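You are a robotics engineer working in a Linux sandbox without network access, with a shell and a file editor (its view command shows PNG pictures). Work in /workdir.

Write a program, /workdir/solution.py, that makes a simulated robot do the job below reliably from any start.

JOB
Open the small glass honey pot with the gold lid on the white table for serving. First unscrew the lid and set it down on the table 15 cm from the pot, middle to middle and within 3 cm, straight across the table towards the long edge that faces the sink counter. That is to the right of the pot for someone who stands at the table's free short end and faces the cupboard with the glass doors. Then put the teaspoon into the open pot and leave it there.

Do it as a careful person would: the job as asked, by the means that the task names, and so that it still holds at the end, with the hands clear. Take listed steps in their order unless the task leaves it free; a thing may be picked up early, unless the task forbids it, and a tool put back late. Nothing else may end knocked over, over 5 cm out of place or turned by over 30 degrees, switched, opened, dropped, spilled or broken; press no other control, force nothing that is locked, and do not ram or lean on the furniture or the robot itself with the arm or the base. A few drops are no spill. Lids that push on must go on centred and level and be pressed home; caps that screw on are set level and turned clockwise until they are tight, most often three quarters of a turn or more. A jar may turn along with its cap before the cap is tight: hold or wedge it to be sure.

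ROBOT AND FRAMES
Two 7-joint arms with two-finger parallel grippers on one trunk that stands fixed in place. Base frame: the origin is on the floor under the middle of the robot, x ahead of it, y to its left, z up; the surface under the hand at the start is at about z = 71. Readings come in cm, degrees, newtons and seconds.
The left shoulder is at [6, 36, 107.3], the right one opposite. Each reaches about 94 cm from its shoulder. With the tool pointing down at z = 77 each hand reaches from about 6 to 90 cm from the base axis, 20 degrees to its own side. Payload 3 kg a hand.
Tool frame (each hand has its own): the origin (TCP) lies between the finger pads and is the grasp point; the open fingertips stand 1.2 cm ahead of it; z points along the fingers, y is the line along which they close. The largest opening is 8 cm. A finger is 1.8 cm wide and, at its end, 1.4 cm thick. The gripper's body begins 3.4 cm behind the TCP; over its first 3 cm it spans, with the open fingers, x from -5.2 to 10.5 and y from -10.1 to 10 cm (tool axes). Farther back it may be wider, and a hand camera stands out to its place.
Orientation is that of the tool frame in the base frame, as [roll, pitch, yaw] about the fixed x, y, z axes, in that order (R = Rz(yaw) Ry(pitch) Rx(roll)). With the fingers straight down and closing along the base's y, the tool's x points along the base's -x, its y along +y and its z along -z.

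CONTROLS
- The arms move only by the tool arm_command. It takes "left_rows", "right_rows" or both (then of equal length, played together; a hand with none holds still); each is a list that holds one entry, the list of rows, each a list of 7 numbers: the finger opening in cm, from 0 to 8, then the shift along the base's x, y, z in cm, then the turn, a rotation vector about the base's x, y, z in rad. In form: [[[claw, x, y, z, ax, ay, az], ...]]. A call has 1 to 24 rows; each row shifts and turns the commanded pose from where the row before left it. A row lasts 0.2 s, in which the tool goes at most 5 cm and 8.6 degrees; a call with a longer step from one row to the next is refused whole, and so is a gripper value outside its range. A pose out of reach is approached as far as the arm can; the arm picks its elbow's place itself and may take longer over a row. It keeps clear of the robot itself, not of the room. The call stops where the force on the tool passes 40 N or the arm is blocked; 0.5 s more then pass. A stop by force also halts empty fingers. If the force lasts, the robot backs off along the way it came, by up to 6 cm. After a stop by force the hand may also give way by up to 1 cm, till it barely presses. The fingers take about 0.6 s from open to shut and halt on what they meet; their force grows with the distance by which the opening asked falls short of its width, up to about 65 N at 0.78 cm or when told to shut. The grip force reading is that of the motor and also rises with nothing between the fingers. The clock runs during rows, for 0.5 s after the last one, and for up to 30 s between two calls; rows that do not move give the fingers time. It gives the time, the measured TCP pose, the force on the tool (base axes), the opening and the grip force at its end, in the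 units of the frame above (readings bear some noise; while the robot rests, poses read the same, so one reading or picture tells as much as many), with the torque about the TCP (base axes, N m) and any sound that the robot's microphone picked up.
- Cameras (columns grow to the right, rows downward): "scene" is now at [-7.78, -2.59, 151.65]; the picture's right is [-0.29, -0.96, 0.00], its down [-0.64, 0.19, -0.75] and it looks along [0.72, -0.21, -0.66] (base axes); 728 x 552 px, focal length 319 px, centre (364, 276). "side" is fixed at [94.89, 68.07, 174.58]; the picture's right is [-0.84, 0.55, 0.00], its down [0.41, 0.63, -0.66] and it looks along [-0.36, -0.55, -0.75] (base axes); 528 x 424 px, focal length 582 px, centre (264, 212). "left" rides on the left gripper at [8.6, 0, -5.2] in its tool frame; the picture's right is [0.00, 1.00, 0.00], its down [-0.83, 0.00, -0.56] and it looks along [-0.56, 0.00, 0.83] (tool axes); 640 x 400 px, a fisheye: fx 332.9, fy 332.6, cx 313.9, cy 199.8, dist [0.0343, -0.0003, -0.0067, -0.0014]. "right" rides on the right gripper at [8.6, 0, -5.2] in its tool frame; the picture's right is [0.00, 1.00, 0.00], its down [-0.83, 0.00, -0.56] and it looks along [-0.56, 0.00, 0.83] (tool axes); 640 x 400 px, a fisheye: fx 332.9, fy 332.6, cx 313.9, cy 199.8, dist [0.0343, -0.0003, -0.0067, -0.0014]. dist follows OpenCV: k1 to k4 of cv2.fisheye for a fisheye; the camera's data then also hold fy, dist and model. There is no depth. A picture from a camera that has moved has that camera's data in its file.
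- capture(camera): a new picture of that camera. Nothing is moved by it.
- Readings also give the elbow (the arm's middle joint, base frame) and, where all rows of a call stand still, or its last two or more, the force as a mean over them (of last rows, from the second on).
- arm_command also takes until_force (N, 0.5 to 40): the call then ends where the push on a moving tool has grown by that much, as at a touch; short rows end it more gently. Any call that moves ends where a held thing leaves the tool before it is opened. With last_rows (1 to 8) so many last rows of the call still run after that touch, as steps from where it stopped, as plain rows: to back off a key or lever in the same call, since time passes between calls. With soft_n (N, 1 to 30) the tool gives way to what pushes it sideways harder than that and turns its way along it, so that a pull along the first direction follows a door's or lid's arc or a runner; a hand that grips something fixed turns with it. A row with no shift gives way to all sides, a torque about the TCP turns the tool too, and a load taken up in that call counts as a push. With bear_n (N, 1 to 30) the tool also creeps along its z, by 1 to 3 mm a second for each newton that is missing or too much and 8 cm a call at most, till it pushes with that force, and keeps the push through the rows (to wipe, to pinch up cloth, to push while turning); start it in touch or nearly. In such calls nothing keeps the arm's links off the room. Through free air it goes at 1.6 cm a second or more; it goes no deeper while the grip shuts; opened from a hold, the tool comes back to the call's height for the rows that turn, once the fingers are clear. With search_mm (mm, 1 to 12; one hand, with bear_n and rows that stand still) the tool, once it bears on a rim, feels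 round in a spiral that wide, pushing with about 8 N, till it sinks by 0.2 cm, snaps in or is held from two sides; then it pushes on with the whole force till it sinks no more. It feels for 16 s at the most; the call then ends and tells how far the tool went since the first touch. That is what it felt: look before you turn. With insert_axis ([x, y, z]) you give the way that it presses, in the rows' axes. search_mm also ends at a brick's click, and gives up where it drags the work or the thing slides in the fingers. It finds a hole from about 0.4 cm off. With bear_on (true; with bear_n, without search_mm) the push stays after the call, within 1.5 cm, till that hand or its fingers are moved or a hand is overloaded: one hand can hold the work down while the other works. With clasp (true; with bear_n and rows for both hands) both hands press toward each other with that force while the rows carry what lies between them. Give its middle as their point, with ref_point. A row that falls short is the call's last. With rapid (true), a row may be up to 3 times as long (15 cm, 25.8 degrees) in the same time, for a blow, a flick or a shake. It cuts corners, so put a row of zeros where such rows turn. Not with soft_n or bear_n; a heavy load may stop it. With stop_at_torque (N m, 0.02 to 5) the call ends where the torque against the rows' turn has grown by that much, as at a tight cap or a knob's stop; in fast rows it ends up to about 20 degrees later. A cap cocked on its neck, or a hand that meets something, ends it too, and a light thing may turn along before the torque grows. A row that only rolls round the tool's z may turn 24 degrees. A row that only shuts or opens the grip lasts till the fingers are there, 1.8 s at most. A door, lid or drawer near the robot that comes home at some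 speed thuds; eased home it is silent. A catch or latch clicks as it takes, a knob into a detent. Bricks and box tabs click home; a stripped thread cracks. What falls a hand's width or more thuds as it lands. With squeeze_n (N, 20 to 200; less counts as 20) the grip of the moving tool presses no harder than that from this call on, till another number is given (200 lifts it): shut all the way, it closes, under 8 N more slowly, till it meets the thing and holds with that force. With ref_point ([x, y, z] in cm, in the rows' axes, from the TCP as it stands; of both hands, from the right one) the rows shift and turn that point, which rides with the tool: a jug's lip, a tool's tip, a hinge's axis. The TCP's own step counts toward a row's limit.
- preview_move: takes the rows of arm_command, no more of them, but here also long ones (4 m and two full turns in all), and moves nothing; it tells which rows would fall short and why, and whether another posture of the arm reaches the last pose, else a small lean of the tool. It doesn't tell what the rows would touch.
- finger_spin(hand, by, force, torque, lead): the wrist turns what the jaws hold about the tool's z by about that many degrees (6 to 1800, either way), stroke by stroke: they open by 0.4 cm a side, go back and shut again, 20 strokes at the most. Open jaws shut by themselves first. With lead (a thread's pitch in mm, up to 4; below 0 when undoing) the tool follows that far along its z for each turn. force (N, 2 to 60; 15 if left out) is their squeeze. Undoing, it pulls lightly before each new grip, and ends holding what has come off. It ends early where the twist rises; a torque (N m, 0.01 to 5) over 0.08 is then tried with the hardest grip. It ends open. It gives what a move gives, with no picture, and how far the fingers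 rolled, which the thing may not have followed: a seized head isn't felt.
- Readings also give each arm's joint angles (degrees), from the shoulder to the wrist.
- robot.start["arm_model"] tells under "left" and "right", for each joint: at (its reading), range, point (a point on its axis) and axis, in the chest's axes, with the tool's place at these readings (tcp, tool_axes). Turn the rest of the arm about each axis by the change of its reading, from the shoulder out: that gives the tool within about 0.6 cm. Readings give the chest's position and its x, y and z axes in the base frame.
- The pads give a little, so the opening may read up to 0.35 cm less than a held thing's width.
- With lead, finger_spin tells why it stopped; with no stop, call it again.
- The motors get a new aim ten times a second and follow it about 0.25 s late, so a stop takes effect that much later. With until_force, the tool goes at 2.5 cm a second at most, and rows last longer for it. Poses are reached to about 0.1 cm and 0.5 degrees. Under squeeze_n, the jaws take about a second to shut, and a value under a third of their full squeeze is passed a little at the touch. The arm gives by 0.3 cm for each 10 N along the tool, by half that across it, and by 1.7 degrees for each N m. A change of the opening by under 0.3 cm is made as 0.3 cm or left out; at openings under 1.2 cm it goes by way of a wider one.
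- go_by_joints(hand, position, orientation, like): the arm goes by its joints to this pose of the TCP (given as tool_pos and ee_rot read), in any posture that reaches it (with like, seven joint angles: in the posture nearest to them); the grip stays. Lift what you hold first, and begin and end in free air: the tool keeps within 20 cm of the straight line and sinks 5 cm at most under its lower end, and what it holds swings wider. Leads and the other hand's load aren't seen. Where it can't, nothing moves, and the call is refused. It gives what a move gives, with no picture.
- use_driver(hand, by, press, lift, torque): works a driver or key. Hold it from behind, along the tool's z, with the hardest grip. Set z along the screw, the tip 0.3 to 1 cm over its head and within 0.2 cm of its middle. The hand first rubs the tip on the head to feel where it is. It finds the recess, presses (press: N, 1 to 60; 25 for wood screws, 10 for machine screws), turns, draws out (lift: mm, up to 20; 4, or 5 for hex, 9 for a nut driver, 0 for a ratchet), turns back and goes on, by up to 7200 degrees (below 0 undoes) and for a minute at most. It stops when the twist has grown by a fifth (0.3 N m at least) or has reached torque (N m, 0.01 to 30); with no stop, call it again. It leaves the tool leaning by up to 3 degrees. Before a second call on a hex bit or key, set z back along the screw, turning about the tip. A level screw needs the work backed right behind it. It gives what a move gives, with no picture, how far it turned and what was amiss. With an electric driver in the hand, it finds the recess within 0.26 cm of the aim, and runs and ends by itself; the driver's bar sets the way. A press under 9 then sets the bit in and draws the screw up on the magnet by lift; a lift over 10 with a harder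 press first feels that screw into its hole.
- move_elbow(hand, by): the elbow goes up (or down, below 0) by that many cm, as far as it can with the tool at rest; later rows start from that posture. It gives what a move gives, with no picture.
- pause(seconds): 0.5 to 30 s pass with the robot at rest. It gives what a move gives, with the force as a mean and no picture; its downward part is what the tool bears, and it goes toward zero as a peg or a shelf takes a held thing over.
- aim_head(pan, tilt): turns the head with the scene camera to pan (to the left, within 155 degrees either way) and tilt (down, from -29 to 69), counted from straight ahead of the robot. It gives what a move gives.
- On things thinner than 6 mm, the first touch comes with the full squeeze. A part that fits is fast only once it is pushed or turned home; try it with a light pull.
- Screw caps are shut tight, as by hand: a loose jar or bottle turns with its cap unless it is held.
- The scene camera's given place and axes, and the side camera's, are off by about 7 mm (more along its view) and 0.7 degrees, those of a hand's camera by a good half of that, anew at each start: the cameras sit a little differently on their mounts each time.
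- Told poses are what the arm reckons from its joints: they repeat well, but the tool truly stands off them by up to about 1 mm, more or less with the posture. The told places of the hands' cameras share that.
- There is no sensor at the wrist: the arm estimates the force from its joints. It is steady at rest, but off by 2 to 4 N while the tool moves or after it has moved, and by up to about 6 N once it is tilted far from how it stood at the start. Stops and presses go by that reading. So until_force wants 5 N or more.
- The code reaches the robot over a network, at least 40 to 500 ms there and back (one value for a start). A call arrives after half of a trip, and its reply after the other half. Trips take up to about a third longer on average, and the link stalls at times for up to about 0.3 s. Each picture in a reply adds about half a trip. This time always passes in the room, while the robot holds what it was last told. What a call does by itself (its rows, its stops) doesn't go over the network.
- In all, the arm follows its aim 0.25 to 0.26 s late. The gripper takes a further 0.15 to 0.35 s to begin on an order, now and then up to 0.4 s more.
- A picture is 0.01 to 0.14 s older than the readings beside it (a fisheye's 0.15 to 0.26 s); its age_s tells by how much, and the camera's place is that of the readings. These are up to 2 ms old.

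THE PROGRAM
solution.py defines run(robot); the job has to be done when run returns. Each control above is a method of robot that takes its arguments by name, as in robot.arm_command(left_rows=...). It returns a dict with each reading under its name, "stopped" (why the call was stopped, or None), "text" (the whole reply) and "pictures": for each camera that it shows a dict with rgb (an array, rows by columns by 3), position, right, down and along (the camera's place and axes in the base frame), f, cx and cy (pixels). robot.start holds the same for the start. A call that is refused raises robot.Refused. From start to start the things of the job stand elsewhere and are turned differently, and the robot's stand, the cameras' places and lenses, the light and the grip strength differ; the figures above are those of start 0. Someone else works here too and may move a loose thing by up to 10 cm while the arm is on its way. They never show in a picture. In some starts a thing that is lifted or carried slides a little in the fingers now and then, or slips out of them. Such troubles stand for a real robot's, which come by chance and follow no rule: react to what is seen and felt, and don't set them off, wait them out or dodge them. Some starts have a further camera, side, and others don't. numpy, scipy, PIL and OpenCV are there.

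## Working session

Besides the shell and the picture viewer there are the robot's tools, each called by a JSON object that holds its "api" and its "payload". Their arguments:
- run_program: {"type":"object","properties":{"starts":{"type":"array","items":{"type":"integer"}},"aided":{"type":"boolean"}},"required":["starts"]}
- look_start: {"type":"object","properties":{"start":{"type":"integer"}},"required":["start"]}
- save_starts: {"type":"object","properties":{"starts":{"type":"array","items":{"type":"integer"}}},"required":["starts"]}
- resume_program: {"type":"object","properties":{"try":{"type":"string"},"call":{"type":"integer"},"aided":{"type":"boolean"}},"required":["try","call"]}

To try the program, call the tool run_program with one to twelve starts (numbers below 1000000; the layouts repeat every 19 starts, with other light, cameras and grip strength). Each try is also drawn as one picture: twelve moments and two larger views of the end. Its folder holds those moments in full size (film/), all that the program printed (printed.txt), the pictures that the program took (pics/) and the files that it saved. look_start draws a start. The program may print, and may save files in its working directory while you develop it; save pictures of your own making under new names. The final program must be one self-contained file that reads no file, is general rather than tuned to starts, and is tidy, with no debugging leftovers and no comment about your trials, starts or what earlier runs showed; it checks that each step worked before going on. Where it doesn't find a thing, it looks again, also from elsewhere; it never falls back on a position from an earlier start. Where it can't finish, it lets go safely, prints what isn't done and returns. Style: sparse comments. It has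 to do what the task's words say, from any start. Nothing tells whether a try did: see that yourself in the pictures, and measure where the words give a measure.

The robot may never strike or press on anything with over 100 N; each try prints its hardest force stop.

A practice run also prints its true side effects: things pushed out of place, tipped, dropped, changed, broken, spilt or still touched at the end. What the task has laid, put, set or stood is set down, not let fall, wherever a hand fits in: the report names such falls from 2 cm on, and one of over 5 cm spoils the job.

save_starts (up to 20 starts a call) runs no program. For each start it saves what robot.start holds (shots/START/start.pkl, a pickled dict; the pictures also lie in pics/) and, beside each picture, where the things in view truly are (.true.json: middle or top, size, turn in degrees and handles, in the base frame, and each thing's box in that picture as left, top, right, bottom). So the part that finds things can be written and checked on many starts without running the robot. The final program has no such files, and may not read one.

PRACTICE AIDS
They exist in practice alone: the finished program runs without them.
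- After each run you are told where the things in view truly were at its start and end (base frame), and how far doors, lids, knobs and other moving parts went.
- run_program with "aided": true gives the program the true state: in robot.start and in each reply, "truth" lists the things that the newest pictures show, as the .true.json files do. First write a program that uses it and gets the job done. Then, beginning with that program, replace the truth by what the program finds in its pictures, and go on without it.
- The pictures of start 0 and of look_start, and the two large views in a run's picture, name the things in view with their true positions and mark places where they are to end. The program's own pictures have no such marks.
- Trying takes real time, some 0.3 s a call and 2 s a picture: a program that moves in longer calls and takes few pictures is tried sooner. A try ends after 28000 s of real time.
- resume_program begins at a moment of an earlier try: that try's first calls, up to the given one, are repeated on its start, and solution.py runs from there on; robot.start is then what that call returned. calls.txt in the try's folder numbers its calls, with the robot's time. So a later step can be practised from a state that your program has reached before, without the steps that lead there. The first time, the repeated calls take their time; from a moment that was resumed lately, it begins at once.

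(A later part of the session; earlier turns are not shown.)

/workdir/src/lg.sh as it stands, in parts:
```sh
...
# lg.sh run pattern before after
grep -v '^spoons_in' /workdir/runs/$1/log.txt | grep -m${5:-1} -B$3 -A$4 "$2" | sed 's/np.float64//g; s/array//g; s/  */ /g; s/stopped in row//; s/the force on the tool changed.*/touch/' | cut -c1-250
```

```bash
cd /workdir/runs/034_start5017 && grep -v '^spoons_in' log.txt | sed 's/np.float64//g; s/array//g; s/  */ /g; s/stopped in row//; s/the force on the tool changed.*/touch/' | cut -c1-200 | head -130
```

```text
start keys ['stopped', 'text', 'clock', 'left_tool_pos', 'left_ee_rot', 'left_contact_force', 'left_wrist_torque', 'left_gripper_width', 'left_gripper_force', 'left_joint angles', 'left_elbow', 'right
 1 537s go_by left n [ 39.98 43.96 106.02 179.7 0.1 ] w 1.96 F [ 0.7 1.4 -1. ] q [ -6. -36. -7. 154. -5. 62. -10.]
 2 538s arm_c right n2 [ 67.4 -4.4 98.69 150.08 15.8 ] w 8.0 F [ 0. 0.3 -0.6] q [20. 36. 5. 78. 10. 76. 51.]
 3 540s arm_c right n2 [ 67.36 -4.4 101.02 150.03 15.3 ] w 8.0 F [ 0.9 0.5 -1.4] q [21. 35. 5. 77. 10. 78. 52.]
 4 543s go_by right n [ 40. -44.07 106.01 180.1 -0.1 ] w 8.0 F [1.3 0.1 1.4] q [ -6. -36. -7. 154. -4. 62. -10.]
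 5 545s go_by left n [ 48.01 16.87 112.01 180.05 -6. ] w 1.96 F [-1.9 3. 0.2] q [ 2. -21. 22. 134. 6. 61. 20.]
 6 546s arm_c left n1 [ 48. 16.97 112.03 180. -5.9 ] w 7.98 F [-0.8 2.1 -0.1] q [ 2. -22. 21. 134. 6. 61. 19.]
 7 549s go_by right n [ 47.96 -17.04 112. 180.1 -6.1 ] w 8.0 F [-0.4 -0.8 -0.6] q [ 2. -22. 21. 134. 6. 61. 19.]
 8 550s aim_h None
 9 550s captu left
 10 550s captu right
 11 550s captu scene
lid_in (0.1s) -> (([58.21, -9.93, 71.68]), ([ 58.6, -9.9, 71.7, 102. , 0. ]))
 12 558s go_by left n [ 40. 44.01 106.02 179.8 -0.1 ] w 7.98 F [-0.7 1.4 0.1] q [ -6. -36. -7. 154. -4. 62. -10.]
 13 561s go_by right n [ 59.89 -21.43 101.03 180.15 15.6 ] w 8.0 F [ 0.7 -0.3 1. ] q [ 12. 14. 2. 107. 4. 74. 12.]
 14 561s previ right n1 [
begin (0.0s) -> right cost 0.0 18 [[59.9, -21.5, 90.7, 180.0, 15.5]]
 15 563s arm_c right n3 [ 59.89 -21.59 90.73 179.68 15.3 ] w 8.0 F [ 0.9 -0.8 -0.6] q [ 12. 22. 2. 112. 3. 61. 12.]
 16 563s captu right
spoon_near (0.1s) -> ((([ 58.15, -21.49, -141. ]), (0.590521603830621)), ([ 58.4, -21.5, 71.7, -142. , 13. ]))
spoon_near (0.1s) -> ((([ 57.62, -21.13, 35. ]), (0.3114772042688976)), ([ 58.4, -21.5, 71.7, -142. , 13. ]))
spoon_near (0.1s) -> ((([ 78.02, -7.79, -171. ]), (0.276789626816993)), ([ 58.4, -21.5, 71.7, -142. , 13. ]))
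spoon_near (0.1s) -> ((([ 77.62, -35.65, 168. ]), (0.2646418109435033)), ([ 58.4, -21.5, 71.7, -142. , 13. ]))
 17 566s arm_c right n2 [ 59.82 -21.54 92.72 179.65 15.2 ] w 8.0 F [ 1.6 -1.2 -1.4] q [ 12. 20. 2. 112. 4. 63. 12.]
 18 568s arm_c right n4 [ 59.91 -21.61 101. 179.55 15.5 ] w 8.0 F [ 2.1 0.3 -0.8] q [ 12. 14. 2. 107. 3. 74. 13.]
 19 570s go_by right n [ 67.62 -3.35 101.07 180.07 15.6 ] w 8.0 F [ 0.4 -1.2 -0.6] q [24. 41. 3. 65. 5. 88. 26.]
 20 570s previ right n1 [
begin (0.0s) -> right cost 0.0 18 [[67.6, -3.3, 96.7, 180.0, 15.5]]
 21 572s arm_c right n2 [ 67.62 -3.33 96.63 180.07 15.6 ] w 8.0 F [ 2.2 -0.5 0.5] q [24. 42. 3. 69. 5. 83. 25.]
 22 572s captu right
lid_in (0.0s) -> (([58.37, -9.92, 71.68]), ([ 58.6, -9.9, 71.7, 102. , 0. ]))
pot_near (0.3s) -> ((([69.4, -0.1]), (0.6548714253579683)), ([ 69.5, 0. , 75.8, -137. , 0. ]))
carrying (0.1s) -> [0.3, 0.3, 0.3]
 23 574s arm_c right n2 [ 67.68 -3.29 98.63 179.98 15.5 ] w 8.0 F [ 0.9 -1.7 -2.2] q [24. 42. 3. 67. 5. 85. 26.]
 24 575s arm_c right n2 [ 67.63 -3.33 100.97 180.05 15.4 ] w 8.0 F [ 1.9 -1.5 -0.6] q [24. 41. 3. 65. 5. 88. 26.]
 25 581s go_by right n [ 69.45 -0.15 101.08 29.93 20.1 ] w 8.0 F [-0.8 0.4 -0.9] q [ 29. 26. 0. 99. 0. 36. -181.]
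 26 581s previ right n5 [
begin (0.0s) -> right cost 0.3 10 [[69.4, -0.1, 90.9, 30.0, 20.0], [69.4, -0.1, 80.9, 30.0, 20.0], [69.4, -0.1, 82.4, 30.0, 20.0], [72.5, 5.0, 82.4, 30.0, 20.0], [72.5, 5.0, 80.9, 30.0, 20.0]]
 27 583s arm_c right n3 [69.36 -0.04 90.9 29.93 20.1 ] w 8.0 F [-0.8 -0.8 0.1] q [ 30. 34. -0. 101. 1. 25. -181.]
 28 583s captu right
pot_near (0.1s) -> ((([69.5 , 0.15]), (0.7521738496513374)), ([ 69.5, 0. , 75.8, -137. , 0. ]))
 29 585s arm_c right n3 [69.5 0.2 82.98 30. 19.8 ] w 8.0 F [-1. -0.2 0.6] q [ 31. 43. -1. 99. 1. 18. -181.]
 30 588s arm_c right n11 [69.51 0.11 80.88 29.93 20.1 ] w 8.0 F [-0.4 -1.2 2.2] q [ 30. 46. -0. 98. 1. 16. -181.]
 31 590s arm_c right n1 [69.52 0.09 80.89 29.97 20.1 ] w 5.13 F [-0.3 -1.1 1.3] q [ 30. 46. 0. 98. 1. 16. -181.]
 32 591s arm_c right n1 [69.46 0.19 82.33 29.93 20. ] w 5.13 F [-2. 0.3 -2.2] q [ 30. 44. 0. 99. 1. 17. -181.]
 33 592s arm_c right n2 [72.51 5.04 82.71 30. 19.9 ] w 5.22 F [-1.7 -0.7 0. ] q [ 32. 52. -1. 84. -1. 25. -177.]
 34 593s arm_c right n1 [72.53 5. 82.48 30. 19.8 ] w 0.0 F [-1.5 -2. 1.4] q [ 32. 52. -1. 83. -1. 25. -177.] STOP  1 (right hand): the held thing left the tool; the commanded pose is now the measured 
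PRINT Looking again:  1 (right hand): the held thing left the tool; the commanded pose is now the measured one
 35 594s arm_c right n1 [72.53 5. 82.47 30. 19.8 ] w 1.79 F [-1.4 -1.9 1.5] q [ 32. 52. -1. 83. -1. 25. -177.]
 36 596s arm_c right n2 [72.52 4.99 84.46 30. 19.8 ] w 1.79 F [-0.4 -0.9 -0.2] q [ 32. 50. -0. 84. -1. 27. -177.]
 37 598s arm_c right n5 [ 72.57 4.97 100.97 29.93 19.6 ] w 1.79 F [-1. -0.8 -0.7] q [ 31. 36. 1. 82. -1. 43. -178.]
 38 603s go_by right n [ 40.03 -44.03 106.03 179.9 -0.1 ] w 1.79 F [1.5 0.4 1.4] q [ -7. -36. -6. 154. -4. 62. -10.]
 39 606s go_by right n [ 67.38 -2.42 101.09 209.87 15.7 ] w 1.79 F [ 1.6 -1.8 0.3] q [27. 44. 3. 60. -2. 92. -0.]
 40 606s previ right n1 [
begin (0.0s) -> right cost 0.2 21 [[67.4, -2.4, 96.7, 210.0, 15.5]]
 41 608s arm_c right n1 [ 67.38 -2.43 101.07 209.87 15.6 ] w 7.98 F [ 1.6 -1.5 0. ] q [27. 44. 3. 60. -2. 92. -0.]
 42 610s arm_c right n2 [ 67.35 -2.52 96.63 210.25 15.5 ] w 7.98 F [ 2.4 0.4 -0.4] q [28. 44. 0. 65. -1. 86. -1.]
 43 610s captu right
lid_in (0.0s) -> (([ 58.44, -10.03, 71.68]), ([ 58.6, -9.9, 71.7, 102. , 0. ]))
pot_near (0.3s) -> ((([72.8 , 5.15]), (0.5628967269184915)), ([ 72.9, 5.2, 75.8, -134. , 0. ]))
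carrying (0.4s) -> [0.3, 0.3, 0.3]
 44 612s arm_c right n2 [ 67.33 -2.45 98.67 210.35 15.4 ] w 7.98 F [ 1.8 -0.8 -1.9] q [28. 44. 1. 64. -1. 88. -1.]
 45 613s arm_c right n2 [ 67.38 -2.51 100.9 210.02 15.5 ] w 7.98 F [ 1.2 -1. -1.1] q [28. 43. 1. 61. -1. 91. -1.]
 46 615s go_by right n [ 58.44 -10.06 101.02 210.1 19.8 ] w 7.98 F [ 3.9 -0.6 -0.3] q [26. 22. 0. 96. -1. 83. -3.]
 47 615s previ right n6 [
begin (0.0s) -> right cost 0.3 350 [[58.4, -10.0, 82.7, 210.0, 20.0], [58.4, -10.0, 72.7, 210.0, 20.0], [58.4, -10.0, 74.7, 210.0, 20.0], [62.1, -5.4, 74.7, 210.0, 20.0], [62.1, -5.4, 72.7, 210.0, 20.
 48 618s arm_c right n5 [ 58.46 -10.01 82.64 209.7 20.3 ] w 7.98 F [ 1.5 -0.9 0.8] q [ 26. 36. 1. 101. -2. 63. -2.]
 49 618s captu right
lid_in (0.0s) -> (([58.59, -9.99, 71.68]), ([ 58.6, -9.9, 71.7, 102. , 0. ]))
 50 620s arm_c right n3 [ 58.63 -9.91 74.83 210.2 20.1 ] w 7.98 F [ 1.1 -1.2 0. ] q [26. 46. 1. 98. -2. 56. -2.]
 51 623s arm_c right n11 [ 58.59 -10.04 72.66 210.2 20.1 ] w 7.98 F [ 0.9 -1.2 -0.2] q [26. 48. 1. 98. -2. 54. -2.]
 52 625s arm_c right n1 [ 58.6 -10.07 72.63 210.17 19.8 ] w 5.8 F [ 1.9 -1.5 1.3] q [26. 48. 1. 98. -2. 54. -2.]
 53 626s arm_c right n1 [ 58.55 -9.99 74.69 209.67 20.3 ] w 5.8 F [ 3. -0.9 -0.4] q [26. 46. 1. 98. -2. 56. -2.]
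 54 627s arm_c right n2 [ 62.11 -5.35 74.69 210.13 19.8 ] w 5.8 F [ 1.2 -1.7 -0.6] q [28. 54. 2. 83. -2. 63. -0.]
 55 628s arm_c right n1 [ 62.09 -5.33 74.19 210.17 19.8 ] w 5.8 F [ 2. -1.4 1.2] q [27. 54. 2. 83. -2. 63. -0.]
 56 633s arm_c right n18 [ 62.1 -5.36 72.56 209.97 19.7 ] w 5.8 F [ 1.7 -1.5 -1.2] q [28. 56. 2. 82. -2. 62. 0.] STOP  18 (right hand): touch
 57 634s arm_c right n1 [ 62.11 -5.36 72.56 210.03 20.1 ] w 7.59 F [ 0.8 -2.1 -1.1] q [27. 56. 2. 81. -2. 62. -0.]
 58 635s arm_c right n2 [ 62.06 -5.4 74.49 210. 20.3 ] w 7.59 F [ 3.3 -3.1 -1.7] q [28. 54. 2. 82. -2. 64. 0.]
 59 638s arm_c right n7 [ 62.15 -5.35 100.95 210.07 20.1 ] w 7.59 F [ 1.9 -2.5 0.4] q [27. 33. 3. 78. -2. 89. -0.]
 60 642s go_by right n [ 40. -44.01 106.02 180.1 0.1 ] w 7.59 F [ 0.7 0.2 -0.8] q [ -6. -36. -7. 154. -5. 62. -10.]
 61 646s go_by left n [ 70.92 2.56 100.98 209.93 15.4 ] w 7.98 F [ 0.9 1.1 -0.5] q [22. 45. 4. 59. 10. 85. 53.]
 62 646s previ left n1 [ 
begin (0.0s) -> left cost 0.2 21 [[70.9, 2.6, 96.7, 210.0, 15.5]]
 63 648s arm_c left n2 [ 70.86 2.64 96.73 209.83 15.4 ] w 7.98 F [-2.4 2.6 -1.2] q [22. 46. 4. 64. 10. 79. 52.]
 64 648s captu left
lid_in (0.0s) -> (([62.07, -5.41, 71.68]), ([ 62.3, -5.3, 71.7, 102. , 0. ]))
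pot_near (0.3s) -> ((([72.8 , 5.25]), (0.6536702864559886)), ([ 72.9, 5.2, 75.8, -134. , 0. ]))
 65 650s arm_c left n2 [ 70.87 2.67 98.71 209.85 15.7 ] w 7.98 F [-0.5 2.3 -1.2] q [22. 46. 4. 61. 10. 82. 52.]
 66 651s arm_c left n2 [ 70.82 2.64 100.98 209.93 15.3 ] w 7.98 F [-0.6 2.4 -2.6] q [22. 44. 4. 60. 10. 84. 53.]
 67 655s go_by left n [ 40. 44.01 106.04 180.2 0. ] w 7.98 F [-0.2 4.7 -2. ] q [ -6. -36. -7. 154. -4. 62. -9.]
 68 658s go_by right n [ 59.78 -20.53 100.99 209.93 15.4 ] w 7.59 F [ 1.3 -2.1 -1.4] q [ 18. 14. -1. 107. -3. 74. -12.]
 69 658s previ right n1 [
begin (0.0s) -> right cost 0.2 21 [[59.8, -20.5, 90.7, 210.0, 15.5]]
 70 660s arm_c right n1 [ 59.76 -20.5 101. 209.83 15.4 ] w 7.98 F [ 1.7 -1.8 -1.5] q [ 18. 14. -1. 107. -3. 74. -11.]
 71 661s arm_c right n3 [ 59.86 -20.53 90.7 210.3 15.7 ] w 7.98 F [ 1.4 -2.3 1.2] q [ 18. 22. -1. 112. -4. 62. -11.]
 72 661s captu right
spoon_near (0.1s) -> ((([ 58.22, -21.53, -141. ]), (0.6322479439808134)), ([ 58.4, -21.5, 71.7, -142. , 13. ]))
spoon_near (0.1s) -> ((([ 66.12, -2.33, -127. ]), (0.43601813350055446)), ([ 58.4, -21.5, 71.7, -142. , 13. ]))
spoon_near (0.1s) -> ((([ 57.92, -20.39, 35. ]), (0.30071061178425035)), ([ 58.4, -21.5, 71.7, -142. , 13. ]))
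spoon_near (0.1s) -> ((([ 62.07, -0.91, -107. ]), (0.3279077911994115)), ([ 58.4, -21.5, 71.7, -142. , 13. ]))
 73 664s arm_c right n2 [ 59.83 -20.53 92.7 210.3 15.6 ] w 7.98 F [ 1.9 -1.8 -0.3] q [ 18. 20. -1. 111. -4. 64. -11.]
 74 666s arm_c right n4 [ 59.89 -20.54 101.07 210.3 15.6 ] w 7.98 F [ 0.6 -1.1 -2.7] q [ 17. 14. -0. 107. -4. 74. -12.]
 75 667s go_by right n [ 61.42 -18.96 100.96 219.11 34.9 ] w 7.98 F [ 3.7 -2.8 -1.9] q [ 32. 31. -14. 83. -5. 99. -21.]
 76 667s previ right n10 
begin (0.0s) -> right cost 1.6 0 [[61.4, -19.0, 81.5, -141.0, 35.0], [61.4, -19.0, 72.5, -141.0, 35.0], [61.4, -19.0, 75.5, -141.0, 35.0], [61.4, -19.0, 75.5, -141.0, 35.0], [62.5, -16.6, 90.0, -111.0
 77 669s arm_c right n1 [ 61.41 -18.97 101.05 -140.99 34.9 ] w 2.6 F [ 3.3 -2.5 -1.9] q [ 32. 31. -14. 83. -5. 100. -21.]
 78 672s arm_c right n7 [ 61.33 -18.96 81.51 -140.92 35.2 ] w 2.6 F [ 1.9 -1.5 -0.5] q [ 30. 46. -11. 88. -3. 80. -18.]
 79 672s captu right
spoon_near (0.1s) -> ((([ 58.32, -21.53, -141. ]), (0.6401601259316617)), ([ 58.4, -21.5, 71.7, -142. , 13. ]))
 80 674s arm_c right n3 [ 61.51 -18.99 75.51 -140.99 35. ] w 2.6 F [ 3.5 -2.1 -1. ] q [ 30. 53. -12. 86. -2. 75. -18.]
 81 674s captu right
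spoon_near (0.1s) -> ((([ 58.32, -21.43, -141. ]), (0.5989630031432598)), ([ 58.4, -21.5, 71.7, -142. , 13. ]))
 82 675s arm_c right n1 [ 61.49 -18.88 73.77 -140.97 34.7 ] w 2.6 F [ 3.7 -2.8 -0.4] q [ 30. 55. -11. 85. -1. 74. -18.]
 83 679s arm_c right n16 [ 61.46 -18.87 72.52 -141.04 35.1 ] w 2.6 F [ 2.5 -1.1 0.8] q [ 30. 56. -11. 84. -1. 74. -18.] STOP  13 (right hand): touch
 84 680s arm_c right n1 [ 61.47 -18.86 72.55 -140.99 35. ] w 0.6 F [ 2.1 -0.9 1.1] q [ 30. 56. -11. 84. -1. 74. -18.]
 85 682s arm_c right n2 [ 61.45 -18.88 75.41 -140.99 35. ] w 0.0 F [ 2.3 -2.9 -1.5] q [ 30. 53. -12. 86. -2. 75. -18.] STOP  2 (right hand): the held thing left the tool; the commanded pose is now the
PRINT Looking again:  2 (right hand): the held thing left the tool; the commanded pose is now the measured one
 86 683s arm_c right n1 [ 61.45 -18.88 75.4 -140.98 35.1 ] w 1.79 F [ 2.4 -3. -1.5] q [ 30. 53. -12. 86. -2. 75. -18.]
 87 684s arm_c right n2 [ 61.46 -18.94 77.37 -141.04 35. ] w 1.79 F [ 2.6 -1.7 -1.8] q [ 30. 50. -12. 87. -2. 77. -18.]
 88 687s arm_c right n6 [ 61.47 -18.84 101.05 -140.91 35. ] w 1.79 F [ 2.9 -2. -0.4] q [ 30. 31. -12. 82. -6. 100. -20.]
 89 690s go_by right n [ 40.01 -44.01 106.06 -180.1 0.1 ] w 1.79 F [ 2.4 0.8 -0.9] q [ -6. -36. -7. 154. -5. 62. -9.]
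 90 694s go_by right n [ 70.88 0.8 101.03 150.15 15.6 ] w 1.79 F [ 1.3 -1.3 0.4] q [24. 51. 4. 50. 10. 89. 56.]
 91 694s previ right n1 [
begin (0.0s) -> right cost 0.2 15 [[70.9, 0.7, 96.7, 150.0, 15.5]]
 92 696s arm_c right n1 [ 70.91 0.77 101.03 150.23 15.6 ] w 7.98 F [ 1.8 -1.1 0.4] q [24. 51. 4. 50. 10. 89. 56.]
 93 697s arm_c right n2 [ 70.86 0.73 96.67 149.73 15.5 ] w 7.98 F [ 1.8 -1.1 0.5] q [24. 51. 4. 56. 10. 82. 55.]
 94 697s captu right
lid_in (0.0s) -> (([62.03, -5.13, 71.68]), ([ 62.3, -5.3, 71.7, 102. , 0. ]))
pot_near (0.3s) -> ((([72.8 , 5.35]), (0.7179388289122314)), ([ 72.9, 5.2, 75.8, -134. , 0. ]))
 95 699s arm_c right n2 [ 70.83 0.74 98.72 149.73 15.5 ] w 7.98 F [ 1.7 0.3 -1.2] q [24. 50. 4. 54. 10. 85. 55.]
```

View /workdir/runs/034_start5017/film.png

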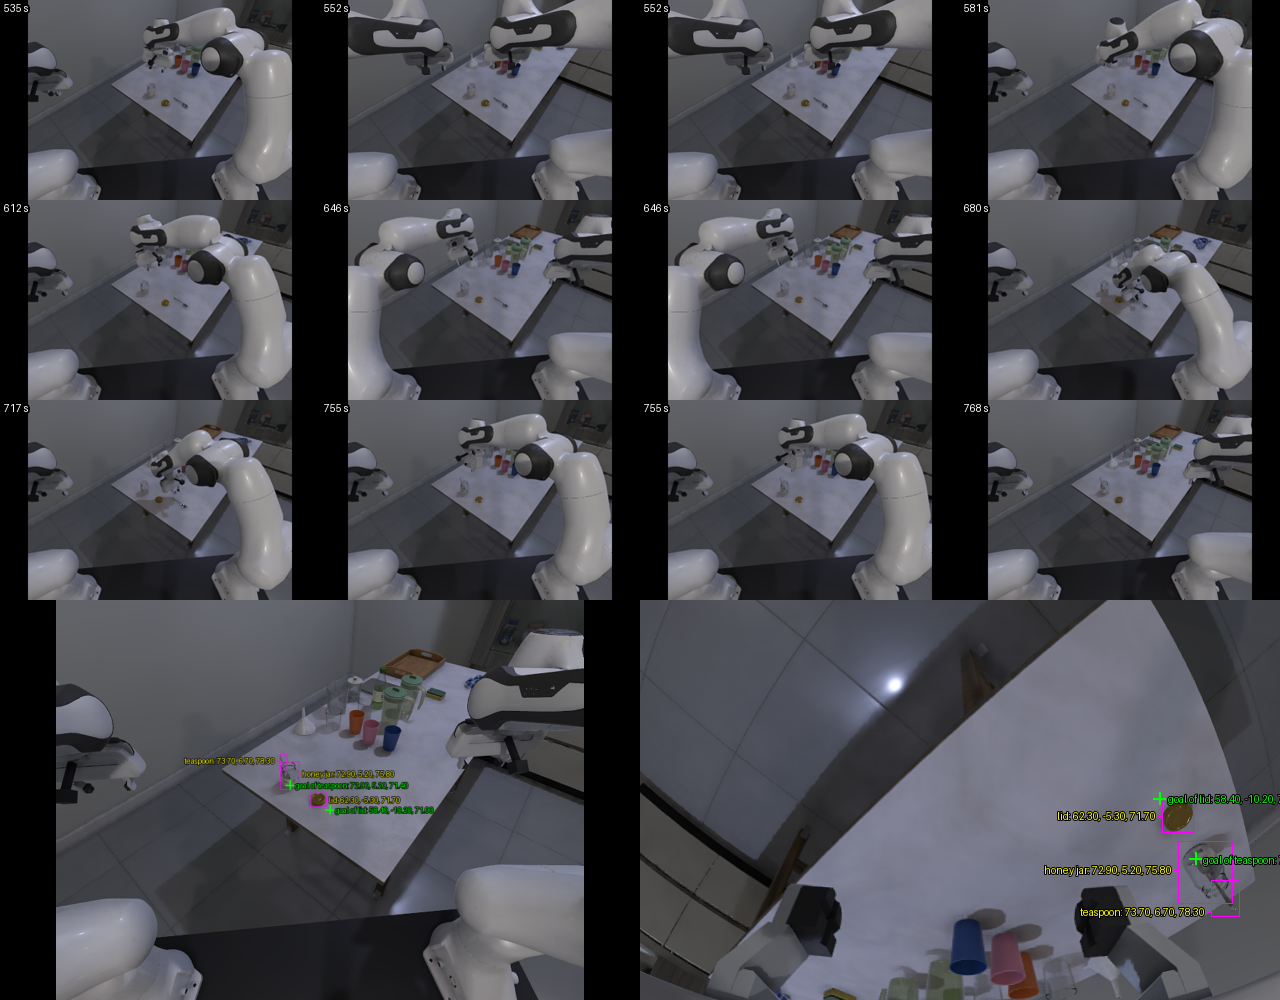

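```bash
cd /workdir/src && cat t6.py && time python t6.py os 2>&1 | tail -30
```

```text
from tdata import *
import sys,time,os
lib(globals())
D=surveys()
cache=pickle.load(open('/tmp/tc.pkl','rb')) if os.path.exists('/tmp/tc.pkl') else {}
def why(P,p,things):
    f=finely(p.path[None],6.,25.); sp=placed(HAND,f[...,:3],axes_of(f))
    q=np.degrees(p.joints)
    print('    clutter',P.nearness(sp,[],f[...,:3]),'things',P.nearness(sp,things,f[...,:3]),'min',np.round(q.min(0)),'max',np.round(q.max(0)),'lowest',(sp[...,2]-sp[...,3]).min().round(1)); print(np.round(p.path[1:],1).tolist())
def show(p): return f'{p.side} c {p.cost:.1f} q {np.round(np.degrees(p.joints[-1]))}'
for s,d in D.items():
    if sys.argv[2:] and str(s) not in sys.argv[2:]: continue
    pot=np.array(d['truth']['honey jar']['centre']); sp=d['truth']['teaspoon']; sp=np.array([*sp['centre'][:2],sp['yaw']])
    grid=Grid([20,-70],[140,60],.5)
    if s not in cache:
        pics=views(globals(),d); T=Table(pics,pot); cache[s]=(T.__dict__,clutter(pics[:2],T,grid,pot_shape(pot)+spoon_shape(sp)))
        pickle.dump(cache,open('/tmp/tc.pkl','wb'))
    T=Table.__new__(Table); T.__dict__.update(cache[s][0])
    P=Planner({h:Arm(d['start'],h) for h in SIDES},T,grid,cache[s][1])
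    goal=pot+15*T.right
    t0=time.time()
    if 'o' in sys.argv[1]:
        pairs=P.opening(pot,goal,spoon_shape(sp))
        if pairs:
            c,h,t=pairs[0]
            print(s%19,f'open {c:.1f} t {time.time()-t0:.1f} way {gap(h.path[-1],h.path[-2]):.0f} az {h.path[-2,3]} {h.path[-1,3]}',show(h),'| top',t.path[1,3:],'goal' if gap(t.path[-1],goal)<.1 else 'temp',show(t))
        else: print(s%19,'open NONE')
    if 's' in sys.argv[1]:
        th=pot_shape(pot)+lid_shape(goal)
        t0=time.time(); A=P.standing(sp[None],pot,th); t1=time.time()
        msg=f'{s%19} stand t {t1-t0:.1f} '+(show(A[0])+f' skew {A[0].path[2,3]-sp[2]:.0f} turn {A[0].path[-1,3]-A[0].path[2,3]:.0f} low {gap(A[0].path[4],A[0].path[3]):.0f} exp {P.exposure(A[0].path[None,3:7])[0]:.2f}' if A else 'NONE')
        if not A or A[0].cost>5:
            B=P.shifting(sp,pot,th)
            msg+=f' | shift t {time.time()-t1:.1f} '+(show(B[0])+f' {B[0].path[2]} {B[0].path[-2]}' if B else 'NONE')
        print(msg)
        if 'w' in sys.argv[1]:
            if A: why(P,A[0],th)
            if (not A or A[0].cost>5) and B: why(P,B[0],th)
4 open 2.7 t 0.2 way 0 az 75.0 75.0 right c 0.0 q [  2.  60.   7.  93. 104.  72.  25.] | top [ 60. -25.] temp left c 2.7 q [ 25.  67.  -0.  70.  34.  26. -64.]
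4 stand t 0.8 right c 3.8 q [ -14.   52.   33.   96.   48.   42. -123.] skew 0 turn 165 low 11 exp 0.32
6 open 2.5 t 0.1 way 0 az 60.0 60.0 right c 0.0 q [ 35.  78.  -0.  55. 144.  45.  26.] | top [ 45. -25.] temp left c 2.5 q [  4.  78.  -1.  45.  31.  52. -90.]
6 stand t 0.9 right c 2.5 q [ 18.  73.  32.  59.  39.  23. -93.] skew 0 turn -75 low 0 exp 0.44
7 open 2.8 t 0.2 way 0 az -15.0 -15.0 left c 0.0 q [  42.   73.   -1.   64. -143.   49.  -23.] | top [-45. -25.] temp right c 2.8 q [  -2.   62.    4.   73.   15.   65. -143.]
7 stand t 0.0 NONE | shift t 3.9 left c 4.5 q [ 24.  57.  -1.  84.   2.  39. -98.] [75.21  8.97 72.2  52.    0.  ] [70.6   8.31 74.4  60.    0.  ]
8 open 3.6 t 0.3 way 9 az -60.0 -60.0 left c 2.6 q [ 16.  58.   6.  96. 134.  64.  15.] | top [-90. -25.] goal right c 1.0 q [  21.   60.   -7.   76.   26.   65. -149.]
8 stand t 0.6 left c 6.2 q [  17.   67.    5.   58.   63.   56. -111.] skew 0 turn 105 low 19 exp 0.29 | shift t 3.4 left c 4.8 q [16. 73. -8. 53.  9. 54. 38.] [ 77.56  25.21  72.2  164.     0.  ] [ 81.7   20.25  74.4  210.     0.  ]
9 open 1.0 t 0.2 way 0 az -75.0 -75.0 left c 0.0 q [ 25.  76.   4.  61. 118.  58.  36.] | top [-105.  -25.] goal right c 0.9 q [  13.   48.   -4.  100.   30.   52. -149.]
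9 stand t 0.5 left c 3.9 q [  4.  71.  44.  75.  30.  12. -92.] skew 0 turn 135 low 0 exp 0.43
10 open 5.9 t 0.3 way 17 az -60.0 -60.0 left c 3.6 q [ 12.  58.  10.  96. 131.  61.  13.] | top [-90. -25.] temp right c 2.3 q [  19.   63.   -7.   70.   26.   68. -149.]
10 stand t 0.0 NONE | shift t 1.5 right c 9.0 q [ 31.  78. -17.  47. -16.  72. -58.] [ 84.99  -5.76  72.5  382.    35.  ] [ 77.   -16.55  74.7  270.    35.  ]
11 open 1.0 t 0.2 way 0 az -75.0 -75.0 left c 0.0 q [ 18.  71.   5.  70. 114.  62.  33.] | top [-105.  -25.] goal right c 1.0 q [  18.   50.   -5.   96.   32.   52. -144.]
11 stand t 0.4 left c 1.9 q [   0.   69.   36.   68.   31.   43. -105.] skew 0 turn 15 low 0 exp 0.42
12 open 6.0 t 0.3 way 17 az -75.0 -75.0 left c 3.7 q [ -5.  55.  14. 105. 102.  69.  17.] | top [-105.  -25.] temp right c 2.3 q [  24.   73.   -4.   51.   29.   68. -126.]
12 stand t 0.6 left c 41.3 q [ 56.  63. -45.  87. -19.  51. 113.] skew 10 turn -60 low 9 exp 0.73 | shift t 1.6 left c 8.9 q [  33.   76.   -1.   50.  -23.   47. -103.] [ 87.29  19.87  72.44 -28.    20.  ] [76.08 -3.53 74.64 30.   20.  ]
13 open 2.1 t 0.1 way 0 az 75.0 75.0 right c 0.0 q [ 20.  73.   4.  66. 115.  61.  34.] | top [ 45. -25.] temp left c 2.1 q [   6.   55.    4.   90.   40.   31. -101.]
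13 stand t 0.0 NONE | shift t 3.4 left c 8.2 q [ 7. 78. -4. 47. 46. 61. 71.] [ 85.46  25.19  72.5  -78.    35.  ] [ 83.    20.15  74.7  -90.    35.  ]
14 open 1.1 t 0.1 way 0 az -60.0 -60.0 left c 0.0 q [ 20.  62.   4.  88. 136.  60.  18.] | top [-105.  -25.] goal right c 1.1 q [  20.   47.   -4.  101.   33.   49. -144.]
14 stand t 0.0 NONE | shift t 1.7 left c 6.9 q [   2.   74.   15.   52.    5.   62. -116.] [ 80.27   4.88  72.44 110.   -20.  ] [ 79.03  18.52  74.64  60.   -20.  ]
15 open 1.2 t 0.1 way 0 az -60.0 -60.0 left c 0.0 q [ 17.  58.   5.  95. 134.  63.  16.] | top [-90. -25.] goal right c 1.2 q [  26.   43.   -2.  113.   63.   28. -123.]
15 stand t 0.7 right c 2.8 q [  19.   45.    8.   96.  103.   27. -134.] skew 0 turn -135 low 0 exp 0.33
16 open 10.6 t 3.9 way 33 az 15.0 15.0 left c 7.6 q [  42.   61.    8.   91. -117.   78.  -28.] | top [-15. -25.] temp right c 2.9 q [  12.   69.    1.   58.   11.   76. -157.]
16 stand t 0.2 left c 2.1 q [ -7.  74.  31.  55.  37.  31. -94.] skew 0 turn 45 low 0 exp 0.28
17 open 0.7 t 0.4 way 0 az -60.0 -60.0 left c 0.0 q [ 14.  52.   6. 108. 135.  69.  10.] | top [-90. -25.] goal right c 0.7 q [  22.   54.   -6.   87.   27.   60. -150.]
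17 stand t 0.6 right c 46.7 q [  -3.   64.   34.   74.   23.   69. -120.] skew -10 turn 240 low 17 exp 0.73 | shift t 3.9 left c 8.9 q [ 34.  44.   9. 114. 109.  31.  26.] [ 76.95   5.16  72.47 257.    48.  ] [ 47.    -7.91  87.47 270.    48.  ]
18 open 1.4 t 0.5 way 0 az 0.0 0.0 left c 0.0 q [  51.   53.   -7.  108. -130.   69.  -11.] | top [150.  30.] goal right c 1.4 q [10. 51.  4. 93. 19. 60. 30.]
18 stand t 1.3 left c 5.5 q [  -2.   61.   33.   78.   23.   71. -123.] skew 0 turn 60 low 0 exp 0.64 | shift t 4.5 right c 7.8 q [ 47.  41. -10. 121. -91.  38. -25.] [ 57.9   12.59  72.47 -12.    48.  ] [ 53.44  -9.26  74.67 -30.    48.  ]
6 open 2.5 t 0.1 way 0 az 60.0 60.0 right c 0.0 q [ 35.  78.  -0.  54. 144.  44.  26.] | top [ 45. -25.] temp left c 2.5 q [  4.  78.  -1.  45.  31.  52. -90.]
6 stand t 0.9 right c 2.5 q [ 18.  73.  32.  59.  39.  23. -92.] skew 0 turn -75 low 0 exp 0.44
real	0m53.696s
user	0m49.672s
sys	0m4.161s
```

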